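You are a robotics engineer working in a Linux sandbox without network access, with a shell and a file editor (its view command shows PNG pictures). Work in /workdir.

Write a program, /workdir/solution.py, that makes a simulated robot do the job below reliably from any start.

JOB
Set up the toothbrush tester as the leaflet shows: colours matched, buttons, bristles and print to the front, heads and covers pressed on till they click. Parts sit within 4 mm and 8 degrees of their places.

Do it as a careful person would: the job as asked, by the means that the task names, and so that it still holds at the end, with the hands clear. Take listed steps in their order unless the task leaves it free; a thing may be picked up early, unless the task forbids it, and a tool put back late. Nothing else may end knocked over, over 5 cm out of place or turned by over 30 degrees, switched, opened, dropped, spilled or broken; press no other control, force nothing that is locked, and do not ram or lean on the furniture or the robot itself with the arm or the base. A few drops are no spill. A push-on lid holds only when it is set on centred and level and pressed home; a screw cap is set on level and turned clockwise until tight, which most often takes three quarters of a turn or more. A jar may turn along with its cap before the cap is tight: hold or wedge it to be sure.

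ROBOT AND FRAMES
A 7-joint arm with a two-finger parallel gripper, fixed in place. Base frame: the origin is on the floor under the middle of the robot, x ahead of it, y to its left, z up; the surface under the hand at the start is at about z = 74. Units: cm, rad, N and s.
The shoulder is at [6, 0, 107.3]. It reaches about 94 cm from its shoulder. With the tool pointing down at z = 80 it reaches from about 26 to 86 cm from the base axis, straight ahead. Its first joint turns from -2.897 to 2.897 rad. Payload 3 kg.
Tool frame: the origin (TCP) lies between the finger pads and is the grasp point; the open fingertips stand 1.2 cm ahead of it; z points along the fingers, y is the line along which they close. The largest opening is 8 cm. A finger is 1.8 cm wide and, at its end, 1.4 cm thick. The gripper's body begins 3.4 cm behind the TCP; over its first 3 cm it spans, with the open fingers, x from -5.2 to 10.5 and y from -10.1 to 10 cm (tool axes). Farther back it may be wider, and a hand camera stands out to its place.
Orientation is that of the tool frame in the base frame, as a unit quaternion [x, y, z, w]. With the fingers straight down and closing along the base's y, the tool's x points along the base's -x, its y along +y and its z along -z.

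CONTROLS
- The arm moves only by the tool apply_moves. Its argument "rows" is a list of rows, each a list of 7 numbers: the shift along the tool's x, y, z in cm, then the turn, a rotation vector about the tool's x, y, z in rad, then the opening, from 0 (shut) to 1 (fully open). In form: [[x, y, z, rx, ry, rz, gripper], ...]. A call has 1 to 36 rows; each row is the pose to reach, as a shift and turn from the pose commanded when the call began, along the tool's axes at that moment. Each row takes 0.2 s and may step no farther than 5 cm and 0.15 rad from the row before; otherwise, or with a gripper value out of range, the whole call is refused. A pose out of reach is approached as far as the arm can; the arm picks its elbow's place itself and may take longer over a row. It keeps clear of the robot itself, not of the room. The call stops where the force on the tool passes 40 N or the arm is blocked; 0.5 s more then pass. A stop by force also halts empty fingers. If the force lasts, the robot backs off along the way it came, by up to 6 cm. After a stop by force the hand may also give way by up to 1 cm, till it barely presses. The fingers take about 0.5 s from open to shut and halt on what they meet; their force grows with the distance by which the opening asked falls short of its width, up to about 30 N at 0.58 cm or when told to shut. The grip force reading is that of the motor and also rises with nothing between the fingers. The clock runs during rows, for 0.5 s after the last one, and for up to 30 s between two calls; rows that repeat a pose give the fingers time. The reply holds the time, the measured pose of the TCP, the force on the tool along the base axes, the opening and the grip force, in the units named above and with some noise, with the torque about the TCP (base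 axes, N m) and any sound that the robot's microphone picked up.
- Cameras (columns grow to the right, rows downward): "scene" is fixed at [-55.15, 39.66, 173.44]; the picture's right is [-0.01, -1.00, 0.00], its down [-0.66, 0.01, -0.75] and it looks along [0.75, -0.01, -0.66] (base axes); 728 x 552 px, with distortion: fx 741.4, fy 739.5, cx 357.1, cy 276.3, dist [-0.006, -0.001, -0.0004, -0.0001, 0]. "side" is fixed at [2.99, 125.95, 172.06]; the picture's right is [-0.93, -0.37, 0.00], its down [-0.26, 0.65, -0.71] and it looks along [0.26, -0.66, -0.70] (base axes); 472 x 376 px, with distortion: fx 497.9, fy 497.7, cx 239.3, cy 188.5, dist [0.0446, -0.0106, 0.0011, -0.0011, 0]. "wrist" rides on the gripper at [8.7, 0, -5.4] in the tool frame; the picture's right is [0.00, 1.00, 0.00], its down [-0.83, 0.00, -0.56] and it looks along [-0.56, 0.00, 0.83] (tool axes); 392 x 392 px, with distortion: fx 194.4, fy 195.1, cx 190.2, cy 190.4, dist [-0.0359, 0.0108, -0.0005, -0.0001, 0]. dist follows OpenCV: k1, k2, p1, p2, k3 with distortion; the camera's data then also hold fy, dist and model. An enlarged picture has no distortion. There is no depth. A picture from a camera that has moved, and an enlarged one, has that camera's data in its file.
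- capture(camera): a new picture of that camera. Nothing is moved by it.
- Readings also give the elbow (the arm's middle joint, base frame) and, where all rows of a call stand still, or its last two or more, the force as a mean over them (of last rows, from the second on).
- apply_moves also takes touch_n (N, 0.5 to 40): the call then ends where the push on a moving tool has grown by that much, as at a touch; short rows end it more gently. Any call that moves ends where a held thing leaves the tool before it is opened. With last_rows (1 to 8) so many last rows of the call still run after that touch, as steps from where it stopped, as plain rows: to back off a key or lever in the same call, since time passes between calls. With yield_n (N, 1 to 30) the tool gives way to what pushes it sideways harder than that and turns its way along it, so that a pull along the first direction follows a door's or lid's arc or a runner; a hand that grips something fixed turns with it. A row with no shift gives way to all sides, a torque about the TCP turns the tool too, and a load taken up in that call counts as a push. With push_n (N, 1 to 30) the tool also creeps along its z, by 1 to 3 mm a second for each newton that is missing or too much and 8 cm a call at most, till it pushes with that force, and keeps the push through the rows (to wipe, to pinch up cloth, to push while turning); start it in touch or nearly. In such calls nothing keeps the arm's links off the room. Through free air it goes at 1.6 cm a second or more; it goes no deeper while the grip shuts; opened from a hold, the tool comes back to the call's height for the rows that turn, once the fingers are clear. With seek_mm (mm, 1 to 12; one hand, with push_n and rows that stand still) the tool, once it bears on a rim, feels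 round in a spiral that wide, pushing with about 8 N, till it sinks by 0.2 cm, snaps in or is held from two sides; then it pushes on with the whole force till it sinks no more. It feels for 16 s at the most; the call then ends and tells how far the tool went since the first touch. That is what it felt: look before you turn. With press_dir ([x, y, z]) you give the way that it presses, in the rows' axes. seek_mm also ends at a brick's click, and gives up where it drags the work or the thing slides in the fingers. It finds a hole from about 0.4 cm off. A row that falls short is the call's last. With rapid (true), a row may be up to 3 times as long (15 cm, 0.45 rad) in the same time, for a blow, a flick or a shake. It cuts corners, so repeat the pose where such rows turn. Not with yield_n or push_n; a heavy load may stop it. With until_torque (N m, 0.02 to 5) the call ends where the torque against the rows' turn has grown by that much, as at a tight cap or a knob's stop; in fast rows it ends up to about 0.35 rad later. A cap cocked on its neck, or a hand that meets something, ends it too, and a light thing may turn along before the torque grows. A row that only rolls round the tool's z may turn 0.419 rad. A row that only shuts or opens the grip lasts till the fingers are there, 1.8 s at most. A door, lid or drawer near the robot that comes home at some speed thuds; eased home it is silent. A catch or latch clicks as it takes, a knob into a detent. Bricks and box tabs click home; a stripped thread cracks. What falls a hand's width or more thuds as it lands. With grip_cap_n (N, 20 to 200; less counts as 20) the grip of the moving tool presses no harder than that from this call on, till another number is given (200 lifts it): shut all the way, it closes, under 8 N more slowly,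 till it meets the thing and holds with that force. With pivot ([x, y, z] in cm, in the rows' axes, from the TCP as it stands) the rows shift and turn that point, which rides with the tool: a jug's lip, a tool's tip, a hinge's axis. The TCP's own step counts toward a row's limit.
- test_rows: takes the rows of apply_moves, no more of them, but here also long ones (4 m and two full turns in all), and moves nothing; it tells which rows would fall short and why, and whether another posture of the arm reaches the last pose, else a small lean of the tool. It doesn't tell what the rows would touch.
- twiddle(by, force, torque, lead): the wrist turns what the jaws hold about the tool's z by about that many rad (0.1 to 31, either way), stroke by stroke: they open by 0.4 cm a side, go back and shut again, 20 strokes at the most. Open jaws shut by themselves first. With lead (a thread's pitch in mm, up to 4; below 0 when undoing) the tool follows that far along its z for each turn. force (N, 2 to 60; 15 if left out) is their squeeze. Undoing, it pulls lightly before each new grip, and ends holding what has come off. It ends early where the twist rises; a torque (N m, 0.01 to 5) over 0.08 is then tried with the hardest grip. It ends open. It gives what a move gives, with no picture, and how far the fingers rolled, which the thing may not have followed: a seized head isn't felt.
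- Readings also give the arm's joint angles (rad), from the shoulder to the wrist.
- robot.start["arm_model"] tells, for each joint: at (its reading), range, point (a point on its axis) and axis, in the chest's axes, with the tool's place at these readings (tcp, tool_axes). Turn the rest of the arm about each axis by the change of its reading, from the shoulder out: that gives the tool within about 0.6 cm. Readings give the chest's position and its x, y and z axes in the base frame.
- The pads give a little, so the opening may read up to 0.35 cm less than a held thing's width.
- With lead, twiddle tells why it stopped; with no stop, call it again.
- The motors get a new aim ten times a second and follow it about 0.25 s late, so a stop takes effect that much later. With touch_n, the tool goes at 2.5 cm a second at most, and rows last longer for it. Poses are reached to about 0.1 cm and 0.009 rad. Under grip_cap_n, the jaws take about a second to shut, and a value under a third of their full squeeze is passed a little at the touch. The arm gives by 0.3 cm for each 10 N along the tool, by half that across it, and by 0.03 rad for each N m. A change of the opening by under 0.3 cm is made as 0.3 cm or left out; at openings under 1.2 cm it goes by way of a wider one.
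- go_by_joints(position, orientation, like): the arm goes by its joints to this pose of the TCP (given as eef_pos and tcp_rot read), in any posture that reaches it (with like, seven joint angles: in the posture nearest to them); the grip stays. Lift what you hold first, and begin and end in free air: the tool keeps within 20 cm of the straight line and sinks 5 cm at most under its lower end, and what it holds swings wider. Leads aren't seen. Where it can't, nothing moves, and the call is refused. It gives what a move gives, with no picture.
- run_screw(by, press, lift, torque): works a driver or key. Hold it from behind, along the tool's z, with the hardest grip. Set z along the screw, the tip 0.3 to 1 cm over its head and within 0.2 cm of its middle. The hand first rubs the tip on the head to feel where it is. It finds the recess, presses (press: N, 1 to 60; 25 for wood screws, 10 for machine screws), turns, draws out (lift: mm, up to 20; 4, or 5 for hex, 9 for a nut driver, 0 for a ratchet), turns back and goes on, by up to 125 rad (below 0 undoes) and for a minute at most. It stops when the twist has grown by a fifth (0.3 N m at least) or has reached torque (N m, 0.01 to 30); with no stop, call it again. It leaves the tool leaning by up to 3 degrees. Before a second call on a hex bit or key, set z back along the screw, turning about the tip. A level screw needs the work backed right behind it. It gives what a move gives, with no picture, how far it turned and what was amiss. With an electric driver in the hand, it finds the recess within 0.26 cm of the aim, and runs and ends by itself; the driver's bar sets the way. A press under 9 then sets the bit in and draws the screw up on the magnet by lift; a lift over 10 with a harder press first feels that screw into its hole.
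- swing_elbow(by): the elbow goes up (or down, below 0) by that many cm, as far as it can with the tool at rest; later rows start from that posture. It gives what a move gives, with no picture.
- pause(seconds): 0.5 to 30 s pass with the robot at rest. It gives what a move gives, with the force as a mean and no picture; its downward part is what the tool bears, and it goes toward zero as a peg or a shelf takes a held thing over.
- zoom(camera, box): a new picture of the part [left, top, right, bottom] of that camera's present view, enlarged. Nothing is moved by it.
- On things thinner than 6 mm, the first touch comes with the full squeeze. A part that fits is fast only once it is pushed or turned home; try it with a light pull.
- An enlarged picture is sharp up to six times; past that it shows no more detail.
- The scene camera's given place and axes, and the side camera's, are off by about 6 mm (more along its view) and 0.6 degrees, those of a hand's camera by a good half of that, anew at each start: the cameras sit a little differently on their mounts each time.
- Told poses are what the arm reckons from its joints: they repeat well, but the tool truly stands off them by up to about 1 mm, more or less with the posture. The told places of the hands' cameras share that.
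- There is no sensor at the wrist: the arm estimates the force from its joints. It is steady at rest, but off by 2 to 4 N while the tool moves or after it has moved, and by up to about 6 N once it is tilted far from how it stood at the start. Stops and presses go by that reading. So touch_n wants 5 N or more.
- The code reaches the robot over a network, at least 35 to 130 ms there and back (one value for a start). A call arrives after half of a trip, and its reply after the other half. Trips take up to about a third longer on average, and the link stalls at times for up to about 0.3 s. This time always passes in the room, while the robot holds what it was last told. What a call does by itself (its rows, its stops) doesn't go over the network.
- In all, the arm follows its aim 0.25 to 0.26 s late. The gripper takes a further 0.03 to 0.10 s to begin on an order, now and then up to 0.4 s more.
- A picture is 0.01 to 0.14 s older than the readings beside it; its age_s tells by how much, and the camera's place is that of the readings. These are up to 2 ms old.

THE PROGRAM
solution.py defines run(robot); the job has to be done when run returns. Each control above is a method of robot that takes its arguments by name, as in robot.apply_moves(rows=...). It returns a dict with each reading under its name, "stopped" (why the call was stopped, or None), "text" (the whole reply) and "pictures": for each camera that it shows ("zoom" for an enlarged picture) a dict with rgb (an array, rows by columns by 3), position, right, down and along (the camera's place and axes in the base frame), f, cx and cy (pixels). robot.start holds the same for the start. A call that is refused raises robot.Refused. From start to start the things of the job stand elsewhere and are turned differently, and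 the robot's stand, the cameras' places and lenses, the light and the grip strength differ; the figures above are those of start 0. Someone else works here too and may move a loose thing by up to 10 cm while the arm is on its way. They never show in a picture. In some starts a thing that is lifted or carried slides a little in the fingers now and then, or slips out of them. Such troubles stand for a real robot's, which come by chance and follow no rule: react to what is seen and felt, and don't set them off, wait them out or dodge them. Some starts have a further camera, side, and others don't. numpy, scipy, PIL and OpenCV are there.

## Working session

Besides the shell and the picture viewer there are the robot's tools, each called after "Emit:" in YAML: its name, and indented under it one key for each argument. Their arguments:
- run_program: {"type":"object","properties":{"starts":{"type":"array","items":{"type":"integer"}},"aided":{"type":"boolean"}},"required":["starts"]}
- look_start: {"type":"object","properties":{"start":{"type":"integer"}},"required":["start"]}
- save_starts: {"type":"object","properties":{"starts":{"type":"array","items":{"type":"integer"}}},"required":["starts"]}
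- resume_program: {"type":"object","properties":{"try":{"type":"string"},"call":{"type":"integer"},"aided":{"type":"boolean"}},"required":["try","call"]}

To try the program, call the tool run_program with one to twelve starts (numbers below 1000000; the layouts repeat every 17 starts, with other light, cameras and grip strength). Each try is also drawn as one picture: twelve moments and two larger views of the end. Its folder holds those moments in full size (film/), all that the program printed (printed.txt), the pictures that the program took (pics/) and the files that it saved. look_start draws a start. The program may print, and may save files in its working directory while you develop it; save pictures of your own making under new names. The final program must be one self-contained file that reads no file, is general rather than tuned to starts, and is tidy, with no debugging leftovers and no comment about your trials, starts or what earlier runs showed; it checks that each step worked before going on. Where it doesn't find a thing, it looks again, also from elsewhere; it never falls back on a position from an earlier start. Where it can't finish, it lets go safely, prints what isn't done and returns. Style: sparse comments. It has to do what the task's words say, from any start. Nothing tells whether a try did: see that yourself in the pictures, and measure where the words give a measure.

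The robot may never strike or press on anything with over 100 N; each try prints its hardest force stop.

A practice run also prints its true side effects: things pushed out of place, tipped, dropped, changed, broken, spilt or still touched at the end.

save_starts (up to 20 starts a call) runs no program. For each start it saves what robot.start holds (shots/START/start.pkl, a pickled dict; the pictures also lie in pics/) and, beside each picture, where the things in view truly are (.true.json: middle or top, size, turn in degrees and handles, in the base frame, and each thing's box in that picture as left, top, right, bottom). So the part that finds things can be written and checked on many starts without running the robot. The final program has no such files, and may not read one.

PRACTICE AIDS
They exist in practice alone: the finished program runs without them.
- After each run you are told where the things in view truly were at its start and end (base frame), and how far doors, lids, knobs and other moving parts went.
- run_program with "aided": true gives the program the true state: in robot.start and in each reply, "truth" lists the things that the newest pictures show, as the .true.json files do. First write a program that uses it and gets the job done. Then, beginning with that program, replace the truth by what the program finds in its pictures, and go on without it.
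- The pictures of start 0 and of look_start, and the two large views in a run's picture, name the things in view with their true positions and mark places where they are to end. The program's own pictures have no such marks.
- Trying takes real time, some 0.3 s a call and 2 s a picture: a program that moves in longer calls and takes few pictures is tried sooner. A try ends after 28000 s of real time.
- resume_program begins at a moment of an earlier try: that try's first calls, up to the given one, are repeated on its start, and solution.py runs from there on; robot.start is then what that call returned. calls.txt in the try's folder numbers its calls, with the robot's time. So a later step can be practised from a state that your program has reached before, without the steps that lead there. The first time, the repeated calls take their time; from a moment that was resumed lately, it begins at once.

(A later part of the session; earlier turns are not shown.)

```bash
cd /workdir; sed -n 1,330p src/8_job.py
```

```text
# ---------------------------------------------------------------- the job

ENTRY = {"cradle": 0.7, "handle": 1.0, "head": 1.8, "cover": 1.8, "card": 1.8}     # how deep a part goes on
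CLICKING = ("head", "cover")
PLAY = {    # how far a thing that takes a part may be from where it was last seen
    "plinth": (0.3, 0.3, 0.05, 0, 0, 0.01), "cradle": (0.1, 0.1, 0.02, 0, 0, 0.02),
    "handle": (0.2, 0.2, 0.02, 0.015, 0.015, 0.03), "head": (0.3, 0.3, 0.02, 0.01, 0.01, 0.08),
}
TRIES = 10


class Job:
    def __init__(self, robot):
        self.arm = Arm(robot)
        self.eye = Eye(self.arm)
        self.table = Table()
        self.planner = Planner(self.arm, self.table)
        self.plinth = self.table.plinth
        self.first_bearing = self.arm.bearing(self.arm.at)
        self.held = self.grip = None        # the part in the hand, and its pose in the tool frame
        self.attempts = 0                   # to mount it with this grip

    # ------------------------------------------------------------ moving

    def go(self, goal):
        """Takes the tool to a pose by a clear path; tells whether there was one."""
        arm = self.arm
        stations = self.planner.path(goal, max(arm.opening, arm.width), self.held and (self.held, self.grip))
        if stations is None:
            return False
        arrived = (arm.through(stations) and arm.raise_elbow()
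                   and (np.allclose(stations[-1], goal) or arm.through([goal])))
        self.check_grip()
        if not arrived:
            raise Trouble("the arm was stopped on its way")
        return True

    def reach(self, goal, what):
        if not (self.go(goal) or self.go(shifted(self.arm.aim, 8 * Z)) and self.go(goal)):
            raise Trouble(f"there is no way to {what}")

    def withdraw(self):
        """Rises clear of everything and takes a plain posture, from wherever the arm has got to."""
        arm = self.arm
        bearing = arm.bearing(arm.at)
        height = TABLE + (50 if self.held else 40)
        plain = pose((55 * np.cos(bearing), 55 * np.sin(bearing), height), down(bearing + np.pi))
        arm.through([shifted(arm.at, 3 * Z)])
        self.check_grip()
        if not self.go(plain):
            arm.through([shifted(arm.at, max(0, height - arm.at[2, 3]) * Z)])
            arm.by_joints(plain, arm.solve(plain))
            self.check_grip()
        if not self.held:
            arm.width = 8

    def check_grip(self):
        part = self.held
        if part:
            part.T = self.arm.at @ self.grip
            if self.arm.opening < 0.1:
                self.held, part.T, part.lost, part.fallen, part.refuted = None, None, part.T, True, ()
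                raise Trouble(f"the {part.name} slipped out")

    def held_grasp(self):
        return Grasp(inverse(self.grip), self.arm.opening)

    def let_go(self):
        arm = self.arm
        arm.follow([shifted(arm.aim, (arm.at[2, 3] - arm.aim[2, 3]) * Z)])
        arm.jaws(arm.opening + 1.7, 4)
        self.held = None
        arm.shift(HOVER * Z, 0.8)

    def view_from(self, target, yaw, elevation, distance):
        station = self.eye.station(target, yaw, elevation, distance)
        surfaces, load = self.planner.surfaces(self.held), self.held and (self.held, self.grip)
        return self.planner.clearance(station, 8, surfaces, load) > 2 and self.go(station)

    def views_of(self, thing, margin, count):
        """Close pictures of a thing from several sides."""
        middle, distance, views = thing.middle(), 16 + 0.6 * thing.size, []
        for aside, elevation in ((0.7, 1.05), (-0.7, 1.05), (0, 1.45), (1.7, 1.15), (-1.7, 1.15), (0, 0.8), (3.1, 1.3)):
            yaw = np.arctan2(middle[1], middle[0]) + np.pi + aside
            if len(views) < count and any(self.view_from(middle, yaw, elevation, distance + d) for d in (0, 8, 18, 30)):
                views.append(self.eye.shoot(thing.points(), margin))
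        if len(views) < 2:
            raise Trouble(f"the camera does not get at the {thing.name}")
        return views

    # ------------------------------------------------------------ looking round

    def find_plinth(self):
        for swing in (0.3, 1.0, -0.4, 1.7, -1.1, 2.4):
            bearing = np.clip(self.first_bearing - swing * np.copysign(1, self.first_bearing), -2.2, 2.2)
            middle = np.array([55 * np.cos(bearing), 55 * np.sin(bearing), TABLE])
            if self.view_from(middle, bearing + np.pi, 1.35, 46):
                if self.table.seek([self.eye.wide()], self.plinth, middle, 45):
                    return
        raise Trouble("the plinth was not found")

    def overview(self, wider=False):
        """Wide pictures of the table round the plinth."""
        T, front = self.plinth.T, yaw_of(self.plinth.T) + FRONT
        spots = [((-36, 0, 0), 1.33, 44), ((-14, 0, 0), 1.33, 42), ((0, 29, 13), 0.75, 52), ((10, 0, 0), 1.33, 42),
                 ((30, 0, 0), 1.33, 44)]
        if wider:
            spots = [((u, v, 0), 1.2, 45) for u, v in ((48, -5), (25, 18), (0, 12), (-25, 18), (-50, 5), (0, -12))]
        views = []
        for target, elevation, distance in spots:
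            if any(self.view_from(apply(T, target), front, elevation, distance + more) for more in (0, 7)):
                views.append(self.eye.wide(self.held.pieces() if self.held else ()))
        if not views:
            raise Trouble("the camera does not get over the table")
        return views

    def calibrate(self, wide):
        top, front = apply(self.plinth.T, 3 * Z), yaw_of(self.plinth.T) + FRONT
        views = []
        for aside, elevation, distance in ((0, 1.5, 27), (-1.5, 1.35, 30), (1.4, 1.35, 30), (0.8, 1.0, 29),
                                           (-0.7, 1.1, 36), (0, 0.85, 28)):
            if self.view_from(top, front + aside, elevation, distance):
                views.append(self.eye.shoot(self.plinth.points(), 1.0))
        if len(views) < 4 or self.eye.calibrate(views + wide, self.plinth) > 0.6:
            raise Trouble("the camera could not be calibrated")
        if not any(self.table.read_labels(view) for view in views[::-1]):
            raise Trouble("the labels could not be read")

    def prepare(self):
        self.arm.through([shifted(self.arm.at, max(0, TABLE + 40 - self.arm.at[2, 3]) * Z)])
        self.find_plinth()
        views = self.overview()
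        if not self.table.seek(views, self.plinth, self.plinth.T[:3, 3], 20):
            raise Trouble("the plinth was lost from sight")
        self.table.seek(views, self.table.leaflet, self.plinth.T[:3, 3], 60)
        self.calibrate(views)
        self.take_stock(views)

    def take_stock(self, views):
        if self.table.take_stock(views, self.held):
            for part in self.table.take_stock(views + self.overview(wider=True), self.held):
                part.fallen, part.refuted = not part.fallen, ()

    def survey(self):
        """Looks anew where everything is."""
        self.withdraw()
        views, before = self.overview(), self.plinth.T
        self.table.follow(views, self.plinth, before[:3, 3], 14)
        for part in self.table.parts:
            if part.done or part.clicked:
                part.T = self.plinth.T @ inverse(before) @ part.T
        self.take_stock(views)

    # ------------------------------------------------------------ looking closely

    def sight(self, thing, slack, reach, starts=None):
        """Measures a thing's pose anew in an enlarged picture; tells whether it was where it should be."""
        view = self.eye.shoot(thing.points(), reach)
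        found = best_fit([view], thing, starts or [thing.T], slack, reach, self.table.known())
        if found.share > 0.5:
            thing.T = found.T
        return found.share > 0.5

    def sight_held(self):
        """Measures how the part sits between the fingers; tells whether that is sure."""
        self.check_grip()
        part, tool = self.held, self.arm.at
        card = part.kind == "card"
        for far in (False, True, False):
            view = self.eye.shoot(part.points(), 4 if far else 0.8, held=True)
            found = fit_held(view, part, tool, self.grip, self.arm.opening, self.table.known(), far)
            if found.share > 0.55:
                part.T, self.grip = found.T, inverse(tool) @ found.T
            if found.share > 0.8 and not far or card:
                break
        return found.share > (0.9 if card else 0.55)

    def examine(self, part):
        """Measures the whole pose of a part from several sides."""
        views = self.views_of(part, 3, 3 if part.fallen or part.kind != "card" else 2)
        found = fit(views, part, part.T, (1, 1, 0.2, 0.02, 0.02, 0.1), 1.0, self.table.known())
        if part.kind == "card" and found.share > 0.7:
            part.T = found.T
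        elif not self.table.settle(views, part):
            part.refuted += (part.middle(),)
            raise Trouble(f"the {part.name} is not where it seemed to be")
        if part.kind == "card":
            self.table.tell_front(views, part)

    # ------------------------------------------------------------ taking parts

    def goal(self, part):
        yaw = yaw_of(part.base.T if part.kind == "cover" else self.plinth.T)
        return standing(*apply(part.base.T, part.seat), yaw)

    def goals(self, part):
        count = SYMMETRY.get(part.kind, 1)
        return [(self.goal(part) @ standing(0, 0, 0, 2 * np.pi * k / count), 0.0) for k in range(count)]

    def serving(self, card):
        """The grasps with which the card can be mounted."""
        return [grasp for grasp in GRASPS["card"] if self.planner.link(card, [grasp], self.goals(card))]

    def second_grasp(self, card, grasp, T):
        """A grasp that serves for mounting the card, and to which the hand can turn as the card stands at T."""
        surfaces = self.planner.surfaces(card)

        def turns_to(other, _):
            return all(self.arm.solve(tool) is not None and self.planner.clearance(tool, 1, surfaces) > 1
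                       for tool in self.arm.line(T @ grasp.T, T @ other.T))

        return self.planner.link(card, list(filter(grasp.akin, self.serving(card))), [(T, 0)], turns_to)

    def route(self, part, options, direct=True):
        """Chooses a grasp and where to bring the part with it: to its place, or else to a stopover."""
        planner, goals, verdicts = self.planner, self.goals(part), {}

        def in_sight(grasp, _):
            return part.kind != "cover" or lean_of(grasp.T) < 0.6

        def helps(grasp, T):
            if part.kind == "card":
                return self.second_grasp(part, grasp, T)
            if not direct or T[2, 2] < 0.8 and norm(T[2, :3] - part.T[2, :3]) > 0.1:
                return True
            if id(T) not in verdicts:
                moved = replace(part, T=T)
                steep = [other for other in grasps_for(moved) if lean_of(other.T) < 1.45]
                serving = planner.takes(moved, part, among=steep)
                upright = [(other, cost) for other, cost in stopovers if other[2, 2] > 0.8 > T[2, 2]]
                verdicts[id(T)] = planner.link(part, serving, goals, in_sight) or planner.link(part, serving, upright)
            return verdicts[id(T)]

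        choice = direct and part.faced and planner.link(part, options, goals, in_sight)
        if choice:
            return choice
        stopovers = planner.stopovers(part)
        return planner.link(part, options, stopovers, helps)

    def approach(self, part, direct):
        """Brings the open hand over the part and gives the grasp."""
        examined = part.fallen or part.kind == "card"
        if examined:
            self.examine(part)
        for _ in range(5):
            choice = self.route(part, self.planner.takes(part), direct)
            if choice:
                grasp, believed, shunned = choice[0], part.T, part.shunned
                self.arm.width, part.shunned = min(grasp.width + grasp.play, 8), (*shunned, grasp.T)
                if not self.go(backed(grasp.tool(part.T), HOVER)):
                    continue
                if level(self.arm.at):
                    return grasp
                starts = None if examined else likenesses(part, part.T)
                if self.sight(part, (0.3, 0.3, 0, 0, 0, 0.03) if examined else FLAT, 0.6, starts):
                    change, part.shunned = inverse(believed) @ part.T, shunned
                    if norm(change[:3, 3]) < 0.6 and norm(rotvec(change)) < 0.2:
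                        return grasp
                    continue
            elif examined and direct:
                self.free(part)
            self.examine(part)
            examined = True
        raise Trouble(f"the hand does not get at the {part.name}")

    def free(self, part):
        """Makes room round a part that the hand does not get at."""
        if part.kind == "card" and abs(part.T[2, 1]) > 0.7:
            self.shift_card(part)
            raise Trouble("the card had to be slid, and wants a new look")
        choice = part.kind != "card" and self.planner.way_out(part)
        if choice:
            return self.drag(part, *choice)
        grasp, others = self.planner.obstacles(part)
        if not others:
            raise Trouble(f"the {part.name} is hemmed in")
        for other in others:
            self.take(other, direct=False)
            self.put_aside(lambda _, T: not self.planner.hinders(other, T, part, grasp))

    def drag(self, part, tool, way):
        """Draws a part into the open with the shut fingertips on its top."""
        arm = self.arm
        arm.jaws(0)
        self.reach(shifted(tool, HOVER * Z), f"the {part.name}")
        part.shunned += (inverse(part.T) @ tool,)
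        if not arm.trim(shifted(tool, 0.6 * Z), 0.5, touch_n=9):
            raise Trouble(f"the fingers did not get down to the {part.name}")
        arm.trim(shifted(tool, -0.1 * Z), 0.15)
        arm.press(arm.line(arm.aim, shifted(arm.aim, way), 0.3), push_n=8)
        arm.shift(HOVER * Z, 0.5)
        part.T, part.fallen = shifted(part.T, 0.7 * way), True

    def shift_card(self, card):
        """Moves a lying card on: off what it rests on, or else to the table's edge."""
        if self.table.edge is None:
            raise Trouble("the table's edge was not found")
        if card.middle()[2] < TABLE + 0.6:
            self.slide(card)
        elif choice := self.planner.way_out(card):
            self.drag(card, *choice)
        else:
            raise Trouble("the card is hemmed in")
        card.lost = card.T

    def slide(self, card):
        """Slides a card that lies flat towards the table's edge, with the open fingertips on its face."""
        arm = self.arm
        serving = self.serving(card)
        options = [grasp for grasp in GRASPS["card"] if any(map(grasp.akin, serving))]
        tools = self.planner.stroke(card, self.planner.way_to_edge(card, options))
        if len(tools) < 2:
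            raise Trouble("there is no way to slide the card to the table's edge")
        arm.jaws(8)
        self.reach(shifted(tools[0], HOVER * Z), "the card")
        arm.trim(shifted(tools[0], -0.3 * Z), 0.3, touch_n=7)
        for T in tools[1:]:
            arm.press(arm.line(arm.aim, shifted(T, (arm.aim[2, 3] - T[2, 3]) * Z), 0.7), push_n=8)
        arm.shift(HOVER * Z, 0.5)
        card.T = tools[-1] @ inverse(tools[0]) @ card.T

    def take(self, part, direct=True):
        arm = self.arm
        if part.T is None:
            raise Trouble(f"the {part.name} was not found")
        grasp = self.approach(part, direct)
        tool = grasp.tool(part.T)
        arm.trim(backed(tool, HOVER - 0.5))
```

```bash
cd /workdir; sed -n 331,620p src/8_job.py
```

```text
        there = arm.trim(tool, 0.5, touch_n=9)
        if there:
            arm.jaws(0, 5)
        if not there or arm.opening < 0.1 or abs(arm.opening - grasp.width) > 0.55:
            part.shunned += (grasp.T,)
            arm.jaws(grasp.width + grasp.play)
            arm.through([backed(arm.aim, HOVER)], 1.0)
            raise Trouble(f"the fingers did not get round the {part.name}")
        part.refuted, self.attempts = (), 0
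        self.lift(part, grasp)

    def lift(self, part, grasp):
        """Takes up the part that the fingers have shut on; they have centred it between them."""
        off = inverse(grasp.tool(part.T)) @ self.arm.at
        self.held, self.grip = part, inverse(grasp.T @ pose(off[:3, 3] * (1, 0, 1), turn(rotvec(off) * Y)))
        if grasp.skew:
            self.draw_in(part, grasp)
        self.arm.shift((2.5 if part.kind in SYMMETRY else HOVER) * Z, 0.8)

    def draw_in(self, card, grasp):
        """Slides the card with its holder into reach and sets it upright, as it binds in the slot if it leans."""
        holder = self.table.holders["card"]
        way = -np.sign(card.T[:3, 1] @ card.T[:3, 3]) * card.T[:3, 1]
        for distance in 21 * abs(grasp.skew) + np.array([1.7, 1.5]):
            self.arm.trim(shifted(card.T @ inverse(self.grip), distance * way), 0.15)
        if holder.T is not None:
            holder.T = shifted(holder.T, distance * way)

    def deliver(self, part):
        """Mounts the held part, or takes it anew where the grip does not serve for that."""
        sure = self.sight_held() or self.attempts == 1
        choice = self.route(part, [self.held_grasp()], sure and self.attempts < 3)
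        self.attempts += 1
        if choice is None:
            raise Trouble(f"there is no way to bring the {part.name} to its place")
        target = choice[1]
        if norm(target[:3, 3] - self.goal(part)[:3, 3]) > 0.01:
            self.set_down(part, target)
            if part.kind == "card":
                self.regrip(part, target)
            else:
                self.let_go()
        elif part.kind == "card":
            self.mount_card(part)
        else:
            self.mount(part, inverse(self.goal(part)) @ target)

    def set_down(self, part, T):
        """Lowers the held part onto the table."""
        arm = self.arm
        self.reach(shifted(T, HOVER * Z) @ inverse(self.grip), f"set the {part.name} down")
        self.sight_held()
        arm.trim(shifted(T, 2 * Z) @ inverse(self.grip), 0.5, touch_n=9)
        arm.trim(shifted(T, -1.0 * Z) @ inverse(self.grip), 0.15, touch_n=7)
        self.check_grip()
        part.fallen = True

    def regrip(self, card, T):
        """Turns the loosened fingers on the standing card to a grasp that serves for mounting."""
        arm = self.arm
        grasp, _ = self.second_grasp(card, self.held_grasp(), T)
        arm.jaws(0.9, 6)
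        arm.trim(T @ grasp.T, 0.5)
        arm.jaws(0, 5)
        card.T, self.attempts = T, 1
        self.lift(card, grasp)

    def put_aside(self, check=None):
        """Stands the held part on a free spot."""
        part = self.held
        choice = self.planner.link(part, [self.held_grasp()], self.planner.stopovers(part), check)
        if choice is None:
            raise Trouble(f"there is no room to set the {part.name} down")
        self.set_down(part, choice[1])
        self.let_go()

    # ------------------------------------------------------------ mounting parts

    def aim(self, part):
        self.sight_held()
        base = part.base
        slack = np.add(PLAY[base.kind], (0, 0, 0.2 * lean_of(self.arm.at) ** 2, 0, 0, 0))
        if not self.sight(base, slack, 0.5):
            if base is not self.plinth:
                self.confirm(base)
            raise Trouble(f"the {base.name} was not seen where it was")

    def short_of(self, part):
        return (self.arm.at @ self.grip)[2, 3] - self.goal(part)[2, 3]

    def feel(self):
        """Lets the tool feel round for the opening under the part."""
        self.arm.press([self.arm.aim] * 3, push_n=10, seek_mm=4)
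        self.check_grip()

    def push(self, limit, home):
        """Pushes down in small steps, up to a force; tells whether the part went home."""
        for _ in range(14):
            if home() or self.arm.force[2] > limit:
                break
            self.arm.shift(-0.2 * Z, 0.07)
        return home()

    def clicked(self):
        return any("snap" in sound or "click" in sound for sound in self.arm.sounds)

    def mount(self, part, twist):
        arm, entry, clicks = self.arm, ENTRY[part.kind], part.kind in CLICKING

        def tool(rise):
            return shifted(self.goal(part) @ twist, rise * Z) @ inverse(self.grip)

        def entered():
            return self.short_of(part) < (1.1 if clicks else 0.3)

        # A light part would bounce far from a height, so it stays low for as long as it can.
        if self.short_of(part) < -6:
            for station in self.planner.low_road(tool(entry + 2.2), arm.opening, (part, self.grip)):
                self.go(station)
            self.sight_held()
            self.reach(tool(entry + 2.2), f"bring the {part.name}")
        else:
            self.reach(tool(HOVER), f"bring the {part.name}")
            self.aim(part)
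        for attempt in range(4):
            arm.trim(tool(entry + 1.2))
            self.aim(part)
            arm.trim(tool(entry + 0.35), 0.4)
            arm.sounds.clear()
            if arm.trim(tool(-0.4), 0.12, touch_n=11) or not entered():
                self.sight_held()
            if not entered() and (attempt or not clicks):
                self.feel()
            if entered():
                break
            arm.shift((entry + 1.2 - self.short_of(part)) * Z, 0.3)
        else:
            self.attempts += 1
            raise Trouble(f"the {part.name} did not go on")
        if clicks:
            self.push(33, self.clicked)
            part.clicked = self.clicked()
        else:
            self.push(14, lambda: self.short_of(part) < 0.2)
        self.let_go()
        self.confirm(part)

    def press_top(self, part):
        """Presses a head or cover home with the shut fingertips."""
        arm = self.arm
        top = apply(part.T, part.shape.vertices[:, 2].max() * Z)
        arm.jaws(0)
        self.reach(pose(top + 4.2 * Z, down(yaw_of(self.plinth.T) + FRONT)), f"press on the {part.name}")
        arm.sounds.clear()
        arm.shift(-4.5 * Z, 0.15, touch_n=8)
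        self.push(45, self.clicked)
        part.clicked, firm = self.clicked(), arm.force[2] > 40
        arm.shift(HOVER * Z, 0.8)
        arm.jaws(4)
        self.confirm(part, firm)

    def straighten(self, head):
        """Turns a head on its handle, a little too far and back, which leaves the handle midway in its play."""
        arm, hold, spin = self.arm, GRASPS["head"][0], self.askew(head)
        arm.width = hold.width + hold.play
        self.reach(shifted(head.T @ hold.T, HOVER * Z), f"the {head.name}")
        if arm.trim(head.T @ hold.T, 0.5, touch_n=9):
            arm.jaws(0, 5)
            for back in (spin + np.copysign(0.08, spin), spin):
                arm.trim(head.T @ standing(0, 0, 0, -back) @ hold.T)
        self.let_go()
        self.confirm(head)

    def mount_card(self, card):
        """Dips the corner under the hand into the slot, draws it to the slot's end and swings the rest in."""
        arm, depth, lean, inset = self.arm, ENTRY["card"], 0.13, 1.2
        side = np.sign(inverse(self.grip)[0, 3])

        def tool(lean, inset, dip):
            mouth = pose(((10 - inset) * side, 0, depth), turn(lean * side * Y))
            return self.goal(card) @ mouth @ pose((-10 * side, 0, -dip)) @ inverse(self.grip)

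        def dipped():
            return apply(self.goal(card), depth * Z)[2] - apply(arm.at @ self.grip, 10 * side * X)[2]

        self.reach(tool(lean, inset, -HOVER), "bring the card")
        self.aim(card)
        for _ in range(3):
            arm.trim(tool(lean, inset, -1.5), 0.4, touch_n=9)
            self.aim(card)
            arm.trim(tool(lean, inset, 0.9), 0.1, touch_n=6)
            if dipped() < 0.6:
                self.feel()
            if dipped() > 0.6:
                break
        else:
            arm.shift(HOVER * Z, 0.4)
            self.attempts += 2
            raise Trouble("the card did not find the slot")
        across = self.goal(card)[:3, 1]
        beside = (arm.at[:3, 3] - tool(lean, inset, 0.9)[:3, 3]) @ across * across
        for T in [tool(lean, inset, 0.9)] + [tool(share * lean, -0.25, 0.9) for share in (1, 0.6, 0.3, 0)]:
            arm.trim(shifted(T, beside), 0.15)
        arm.trim(shifted(tool(0, -0.1, depth + 0.3), beside), 0.12, touch_n=7)
        self.check_grip()
        self.let_go()
        self.confirm(card)

    def seated(self, part):
        goal = self.goal(part)
        middle = part.shape.vertices[:, 2].max() / 2 * Z
        return norm(apply(part.T, middle) - apply(goal, middle)) < 0.38 and norm(rotvec(inverse(goal) @ part.T)) < 0.13

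    def askew(self, part):
        """How far a head's bristles are turned from the front; a few degrees count as nothing."""
        spin = wrap(yaw_of(part.T) - yaw_of(self.goal(part)))
        return spin if part.kind == "head" and abs(spin) > 0.1 else 0

    def confirm(self, part, pressed=False):
        """Checks in pictures that the part sits in its place."""
        part.T, part.done, part.fallen = self.goal(part), False, True
        spins = (0, -0.25, 0.25, -0.5, 0.5, -0.8, 0.8) if part.kind == "head" else (0,)
        starts = [part.T @ standing(0, 0, 0, spin) for spin in spins]
        seen = part.kind != "card" and self.sight(part, (0.3, 0.3, 0.1, 0.01, 0.01, 0.05), 0.4, starts)
        if not (seen and self.seated(part)):
            part.T = self.goal(part)
            starts = [T @ pose(rise * Z, turn(lean * X))
                      for T in starts for rise in (0, 0.7) for lean in (0, -0.04, 0.04)]
            views = self.views_of(part, 1, 3)
            found = best_fit(views, part, starts, (0.5, 0.5, 0.3, 0.05, 0.05, 0.1), 0.7, self.table.known())
            if found.share < 0.5:
                part.clicked = False
                raise Trouble(f"the {part.name} is not in its place")
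            part.T = found.T
            if part.kind == "card" and part.lost is not None:
                self.table.tell_front(views, part)
        part.clicked = part.clicked or pressed and self.seated(part)
        part.done = part.clicked and not self.askew(part) if part.kind in CLICKING else self.seated(part)
        part.fallen = not part.done

    def perched(self, part):
        """Whether a head or cover is on its base, so that it only wants pressing or turning."""
        return (part.kind in CLICKING and part.T is not None and not self.held
                and norm(part.T[:3, 3] - self.goal(part)[:3, 3]) < 1.2 and part.T[2, 2] > 0.97)

    # ------------------------------------------------------------ the whole

    def attempt(self, step, *arguments):
        """Runs a step; tells whether it got through."""
        try:
            step(*arguments)
        except (Trouble, self.arm.robot.Refused, ValueError, cv2.error) as trouble:
            print(trouble)
            return False
        return True

    def due(self):
        """The next part in the leaflet's order that can still be mounted."""
        return next((part for part in self.table.parts
                     if not part.done and part.tries < TRIES and (part.base is self.plinth or part.base.done)), None)

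    def advance(self, part):
        part.tries += 1
        if self.held and self.held is not part:
            self.put_aside()
        if self.perched(part):
            return self.straighten(part) if self.askew(part) else self.press_top(part)
        if not self.held:
            self.take(part)
        self.deliver(part)

    def work(self):
        if any(self.attempt(self.prepare) for _ in range(3)):
            while part := self.due():
                if not self.attempt(self.advance, part):
                    self.attempt(self.survey)
        for _ in range(3):
            if self.held and not self.attempt(self.put_aside):
                self.attempt(self.survey)
        left = [part.name for part in self.table.parts if not part.done]
        if left:
            self.attempt(self.withdraw)
        print("not done: " + ", ".join(left) if left else "the tester is set up")


def run(robot):
    Job(robot).work()
```

```bash
cd /workdir; cat dev.py; cat ld.py; cat xd.py xd4.py; cat tm.py; ls runs | tail -30
```

```text
# ---- development harness
import sys, pickle, traceback, time as _time
_run=run
def _tt(tr):
    KIND={'brush cradle':('cradle','white'),'back card':('card','sky'),'tester plinth':('plinth','blue'),'leaflet':('leaflet','white')}
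    out=[]
    for t in tr:
        n=t['name']; w=n.split(); kind,ink=KIND.get(n) or ((n,'grey') if 'holder' in n else (w[-1],w[0])); out.append((kind,ink,t))
    return out
def run(robot):
    global fit
    sys.stdout=open('out.txt','w',buffering=1); np.set_printoptions(precision=2,suppress=True,linewidth=200)
    S=dict(truth=[],n=0,t=0,views=[],fits=[],last={},q=[])
    def uv(p):
        T=S['job'].plinth.T; return None if T is None else apply(inverse(T),p).round(1)
    S['uv']=uv
    class R:
        start=robot.start; Refused=robot.Refused
        def __getattr__(self,name):
            f=getattr(robot,name)
            def g(**k):
                if name=='apply_moves' and 'job' in S and globals().get('meddle'): meddle(S,k)
                r=f(**k); S['n']+=1; S['t']=r.get('time_s',S['t']); S['text']=r.get('text','') if name=='apply_moves' else S.get('text','')
                if 'joint angles' in r and name!='zoom': S['q'].append((S['n'],r['joint angles'],r['eef_pos'],r['tcp_rot']))
                if r.get('truth'):
                    S['truth']=_tt(r['truth'])
                    for kind,ink,t in S['truth']:
                        if kind=='cradle': continue
                        o=S['last'].get(t['name']); S['last'][t['name']]=t
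                        if o and 'job' in S and not (S['job'].held and (S['job'].held.kind,S['job'].held.ink)==(kind,ink)) and norm(np.array(o['centre'])-t['centre'])>0.8: print(f"   !! {t['name']} {o['centre']} {o['yaw']} -> {t['centre']} {t['yaw']} tilt {t['tilt']} uv {uv(t['centre'])}")
                if name=='apply_moves' and (r['stopped'] or r.get('heard')): print(f"   [{S['n']}] {({a:b for a,b in k.items() if a not in ('rows','press_dir')})} uv {uv(r['eef_pos'])} F {r['force']} op {r['opening']} {str(r['stopped'])[8:].split(';')[0].replace('the force on the tool changed by as much as was asked','TOUCH')} {r.get('heard','')}")
                return r
            return g
    z0=Eye.zoom
    def zoom(self,*a,**k):
        v=z0(self,*a,**k); v.id=len(S['views']); v.truth=S['truth']; v.call=S['n']
        S['views'].append(dict(rgb=v.rgb.astype(np.uint8),f=v.f,cx=v.centre[0],cy=v.centre[1],tool=v.tool,at=self.arm.at.copy(),camera=v.camera,opening=self.arm.opening,truth=S['truth'],call=S['n'])); return v
    Eye.zoom=zoom
    f0=fit
    def fit(views,thing,T,slack,reach,others=(),frame=None):
        r=f0(views,thing,T,slack,reach,others,frame)
        S['fits'].append(dict(views=[v.id for v in views],kind=thing.kind,ink=thing.ink,T0=T,T=r.T,share=r.share,slack=slack,reach=reach,frame=frame,others=[(o.kind,o.ink,o.T) for o in others if o is not thing and o.kind!='fingers']))
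        return r
    def err(thing,T=None):
        T=thing.T if T is None else T
        if T is None: return 'None'
        c=[t for k,i,t in S['truth'] if (k,i)==(thing.kind,thing.ink)]
        m=apply(T,(thing.shape.vertices.min(0)+thing.shape.vertices.max(0))/2)
        if not c: return f'{m}'
        t=min(c,key=lambda t:norm(t['centre']-m)); per={'cradle':np.pi,'cover':np.pi/2}.get(thing.kind,2*np.pi)
        return f"err {m-t['centre']} yaw {np.degrees(wrap(yaw_of(T)-np.radians(t['yaw']),per)):.1f} tilt {np.degrees(angle(T[:3,2],Z)):.1f}/{t['tilt']}"
    def bad(thing):
        c=[t for k,i,t in S['truth'] if (k,i)==(thing.kind,thing.ink)]
        return c and min(norm((t['centre']-thing.middle())[:2]) for t in c)>0.6
    def trace(cls,name,after=None,before=None):
        f=getattr(cls,name)
        def g(self,*a,**k):
            if before: print(before(self,*a))
            n=len(S['fits']); r=f(self,*a,**k)
            if after: print(after(self,r,*a),'share %.2f v%s'%(max([x['share'] for x in S['fits'][n:]]),S['fits'][-1]['views'][-1]) if len(S['fits'])>n else '')
            return r
        setattr(cls,name,g)
    trace(Table,'take_stock',lambda s,r,*a:'  stock '+'; '.join(f'{t.name} {err(t)}' for t in [*s.holders.values(),*s.parts] if not t.done and (t.T is None or bad(t))))
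    trace(Job,'sight',lambda s,r,t,*a:f'  sight {t.name} {r} {err(t)}')
    trace(Job,'sight_held',lambda s,r:f"  held {r} op {s.arm.opening} slip {(s.grip@S['grip0'])[:3,3]} {np.degrees(rotvec(s.grip@S['grip0']))} {err(s.held)}")
    def took(s,r,p,*a):
        S['grip0']=g=inverse(s.grip); return f'  grasp {g[:3,3]} yaw {np.degrees(twist_of(g)):.0f} lean {angle(g[:3,2],-Z):.2f} opening {s.arm.opening}'
    trace(Job,'take',took,lambda s,p,*a:f"TAKE {p.name} call {S['n']} t {S['t']}")
    for nm in ('mount','mount_card','set_down','regrip','press_top','drag','free','straighten','slide'): trace(Job,nm,None,lambda s,p,*a,nm=nm:f"{nm.upper()} {p.name} call {S['n']} t {S['t']}")
    trace(Job,'push',lambda s,r,*a:f'  push {r} F {s.arm.force} short {s.short_of(s.held) if s.held else 0:.2f}')
    trace(Job,'examine',lambda s,r,p:f'  examined {err(p)} up {p.T[2,:3]} uv {uv(p.middle())}')
    trace(Job,'confirm',lambda s,r,p,*a:f'  {"CONFIRMED" if p.done else "UNSEATED"} {p.name} {err(p)}')
    trace(Eye,'calibrate',lambda s,r,*a:f'  calibrate {r:.2f} {s.mount[:3,3]-CAMERA[:3,3]} {np.degrees(rotvec(inverse(CAMERA)@s.mount))} {err(a[1])}')
    trace(Job,'survey',None,lambda s:f"SURVEY call {S['n']}")
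    th0=Arm.through
    def through(self,st,*a,**k):
        r=th0(self,st,*a,**k)
        if not r:
            o=inverse(self.at)@st[-1]; 'left the tool' in S['text'] or print('  !! fell short',S['n'],o[:3,3],rotvec(o),'q',self.joints,'model',self.solve(st[-1]),S['text'][-120:].replace('\n',' '))
        return r
    Arm.through=through
    tk0=Job.lift
    def lift(self,p,g):
        a=self.arm; m=a.solve(a.at); Sf=self.planner.surfaces(p); c,rad=a.limbs(a.joints); gap=(cdist(c,Sf).min(1)-rad).min()
        dev=-1 if m is None else norm(c-a.limbs(m)[0])[:4].max()
        if gap<3.5 or not 0<=dev<1.2: print(f'  limbs gap {gap:.1f} dev {dev:.1f} q {a.joints}')
        tk0(self,p,g); S['grip0']=inverse(self.grip)
    Job.lift=lift
    at0=Job.attempt
    def attempt(self,step,*a):
        def w(*a):
            try: step(*a)
            except (ValueError,cv2.error,robot.Refused): traceback.print_exc(file=sys.stdout); raise
        return at0(self,w,*a)
    Job.attempt=attempt
    i0=Job.__init__
    def init(self,r): S['job']=self; i0(self,r)
    Job.__init__=init
    try: (globals().get('experiment') or _run)(R())
    except Exception: traceback.print_exc(file=sys.stdout)
    if 'job' not in S: sys.stdout.close(); sys.stdout=sys.__stdout__; print(open('out.txt').read()); return
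    j=S['job']; print('END calls',S['n'],'t',S['t'],'done',sum(p.done for p in j.table.parts))
    pickle.dump(S['q'],open('q.pkl','wb'))
    pickle.dump((S['views'],S['fits'],j.eye.mount),open('log.pkl','wb'))
    sys.stdout.close(); sys.stdout=sys.__stdout__
import glob, pickle, json
exec(''.join(open(f).read() for f in sorted(glob.glob('/workdir/src/[1-8]*.py'))))
from mont import mont
np.set_printoptions(precision=3,suppress=True,linewidth=200)
def mkview(p,tool,cam,opening=8):
    v=View(p,cam,[apply(tool,q) for q in finger_pieces(opening)+[box((-3, 2.0), (-10, 10), (-5, -3.4))]]); v.tool=tool; return v
def load(d):
    out,T,mount=pickle.load(open(d+'/log.pkl','rb'))
    return [(n,mkview(p,tool,cam)) for n,p,tool,cam in out],T,mount
def bgr(v,gain=1.4): return np.clip(v.rgb[:,:,::-1]*gain,0,255).astype(np.uint8).copy()
def truth(s):
    T={}
    for f in glob.glob(f'/workdir/shots/{s%17}/pics/*.true.json'):
        for t in json.load(open(f))['things']: T[(t['name'],tuple(t['centre']))]=t
    return list(T.values())

import os
KIND={'brush cradle':('cradle','white'),'back card':('card','sky'),'tester plinth':('plinth','blue'),'leaflet':('leaflet','white')}
def tthings(tr):
    out=[]
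    for t in tr:
        n=t['name']; w=n.split()
        kind,ink=KIND.get(n) or ((n,'grey') if 'holder' in n else (w[-1],w[0]))
        T=standing(*t['centre'][:2],t['foot_top_z'][0],np.radians(t['yaw']))
        if kind=='head': T=T@pose((0,0.09,0))
        if kind=='leaflet': T=T@pose((0,-9.65,0))
        if not any(o.kind==kind and o.ink==ink and norm(o.T[:3,3]-T[:3,3])<0.5 for o in out): out.append(Thing(kind,ink,T))
    return out
def runtruth(d):
    s=int(d.split('start')[-1]); tr=truth(s)
    if os.path.exists(d+'/truth.pkl'): tr=pickle.load(open(d+'/truth.pkl','rb'))+tr
    return tthings(tr)
RUNS=['runs/009_start8']+[f'runs/010_start{s}' for s in (1,3,6,9,11,12,13,14)]
def overlay(im,v,th,T=None,col=(0,255,255),k=1):
    T=th.T if T is None else T
    for p,n,ink in outline(v,th,T,step=3):
        for q in v.project(apply(T,p)): cv2.circle(im,(int((q[0]+.5)*k),int((q[1]+.5)*k)),0,col,-1)

def load2(d):
    V,F,mount=pickle.load(open(d+'/log.pkl','rb')); out=[]
    for i,p in enumerate(V):
        v=mkview(p,p['tool'],p['tool']@mount,p['opening']); v.truth=p['truth']; v.at=p['at']; v.id=i; v.call=p['call']; v.opening=p['opening']; out.append(v)
    return out,F,mount
def others_of(f): return [Thing(k,i,T) for k,i,T in f['others']]
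def show(v,th,T,others=(),k=1,crop=False,gain=1.3,reach=2.5):
    im=bgr(v,gain); sc=in_front(v,th,T,others); p,n,found,clear=matches(v,th,T,reach,sc); px=v.project(apply(T,p)); o=np.zeros(2)
    if crop:
        q=v.project(th.points(T)); c=(q.min(0)+q.max(0))/2; h=int(np.ptp(q,axis=0).max()/2+8); o=(c-h).astype(int)
        im=cv2.warpAffine(im,np.float32([[1,0,-o[0]],[0,1,-o[1]]]),(2*h,2*h)); k=392/(2*h)
    im=cv2.resize(im,None,fx=k,fy=k,interpolation=cv2.INTER_CUBIC); s=v.scale(th.middle(T))
    for q,f,nn,c in zip(px,found,n,clear):
        ok=c>.3 and abs((f-q)@nn)<1+.012*s
        cv2.circle(im,tuple(((q-o+.5)*k).astype(int)),1,(0,255,255) if ok else (0,0,255),-1)
    cv2.putText(im,f'v{v.id}',(3,12),0,.4,(0,255,0),1)
    return im
def lastfit(F,vid,kind=None):
    c=[f for f in F if f['views']==[vid] and kind in (None,f['kind'])]; return max(c,key=lambda f:f['share'])
def heldview(v):
    v.blind=v.draw([apply(v.tool,box((-3, 2.0), (-10, 10), (-5, -3.4)))],grow=2+int(v.f/150)); return v
def fingers(v): return Thing("fingers", "grey", v.at, shape=Shape([(p, None) for p in finger_pieces(v.opening)]))
def vtruth(V,kind,ink=None):
    for v in V:
        for k,i,t in v.truth:
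            if k==kind and ink in (None,i): return tthings([t])[0]

# forced drops (my own opening of the fingers), to test the recoveries
def meddle(S,k):
    j=S['job']; p=j.held
    if 'plan' not in S:
        rng=np.random.default_rng(int(abs(j.arm.at[:3,3]).sum()*1000+abs(j.eye.lens['f'])*1000)); S['plan']=PLAN(rng); print('PLAN',S['plan'])
    if not p or len(k)>1 or len(k['rows'])<2: return
    for item in S['plan']:
        idx,h=item
        if j.table.parts[idx] is not p: continue
        goal=j.goal(p)
        for i,r in enumerate(k['rows']):
            T=j.arm.aim@pose(r[:3],turn(r[3:6]))@j.grip; z=p.points(T)[:,2].min()-TABLE
            if (z>h if h else norm(T[:2,3]-goal[:2,3])<1.5 and T[2,3]>goal[2,3]+1.5):
                rows=k['rows'][:30]; 
                if len(k['rows'])>30: return
                rows=[list(x) for x in rows]+[list(rows[-1]) for _ in range(max(0,i+7-len(rows)))]
                for x in rows[i:i+3]: x[6]=min(1,(j.arm.opening+2)/8)
                k['rows']=rows[:36]; S['plan'].remove(item); print(f"FORCED DROP {p.name} h {h} at uv {S['uv'](T[:3,3])}"); return
def PLAN(rng): return [(i,[3.5,4.2,int(rng.uniform(8,14))][rng.integers(3)]) for i in (9,10,11)]
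# recoverability map: python tm.py kind seed count
from tp import *
kind=sys.argv[1]; rng=np.random.default_rng(int(sys.argv[2])); out=[]
only=[int(x) for x in sys.argv[4:]]
for it in range(int(sys.argv[3])):
    n=int(rng.integers(17)); j=Fake(n); t=j.table; k={'cradle':0,'handle':3,'head':6,'cover':9}[kind]+int(rng.integers(3))
    for p in t.parts[:k]: p.T=j.goal(p); p.done=True
    p=t.parts[k]; S=j.planner.surfaces(p); P=t.plinth.T
    while True:
        c=np.array(p.seat if kind=='cradle' else t.parts[k%3].seat)*(1,0,0)+(0,-9 if kind=='cover' and rng.random()<.6 else -2,0)+np.r_[rng.normal(0,6 if kind!='handle' else 9,2),0]
        tip={'cover':[1.57*X]*4+[0*X,np.pi*X],'cradle':[0*X,0*X,1.57*X,1.57*Y,2.7*X],'handle':[1.57*X],'head':[1.57*X]}[kind]; tip=tip[rng.integers(len(tip))]
        R=turn(rng.uniform(0,7)*Z)@turn(tip)@turn((rng.uniform(0,7) if kind in ROUND else 0)*Z); T=p.resting(R); T=shifted(T,(apply(P,c)-p.middle(T))*(1,1,0))
        on=(abs(c[:2])<(12.2,5.7)).all()
        if on:
            if rng.random()<.6: continue
            T=shifted(T,3.02*Z)
        q=apply(inverse(P),p.points(T))
        if c[1]>-21 and j.planner.room(p,T,S[S[:,2]>TABLE+(3.05 if on else 0)])>0.02 and (on or min(box_gap(apply(inverse(o.T),apply(T,p.shape.skin)),o.shape.solids[0][0].min(0),o.shape.solids[0][0].max(0)) for o in t.known(p,t.leaflet))>0): break
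    if only and it not in only: continue
    p.T=T; p.fallen=True; j.arm.at=pose((55*np.cos(j.arm.bearing(P)),55*np.sin(j.arm.bearing(P)),114),down(j.arm.bearing(P)+np.pi)); j.arm.aim=j.arm.at.copy()
    t0=time.time(); o=io.StringIO()
    with contextlib.redirect_stdout(o):
        while not p.done and p.tries<4:
            if not j.attempt(j.advance,p): j.attempt(j.survey)
    print(it,'OK ' if p.done else 'BAD',n,c[:2].round(1),'ON' if on else '',tip.round(1),f'{np.degrees(np.arctan2(*(inverse(P)@T)[1::-1,2])):.0f}',f'{time.time()-t0:.0f}s',*j.log[:14],'|',o.getvalue().strip().replace('\n','; ')[:70],flush=True)
031_start311
031_start312
031_start313
031_start314
031_start315
031_start316
031_start317
032_start1000
032_start1001
032_start1002
032_start1003
032_start1004
032_start1005
032_start1006
032_start1007
032_start1008
032_start1009
033_start1010
033_start1011
033_start1012
033_start1013
033_start1014
033_start1015
033_start1016
034_start323
034_start324
034_start325
034_start331
034_start334
034_start335
```

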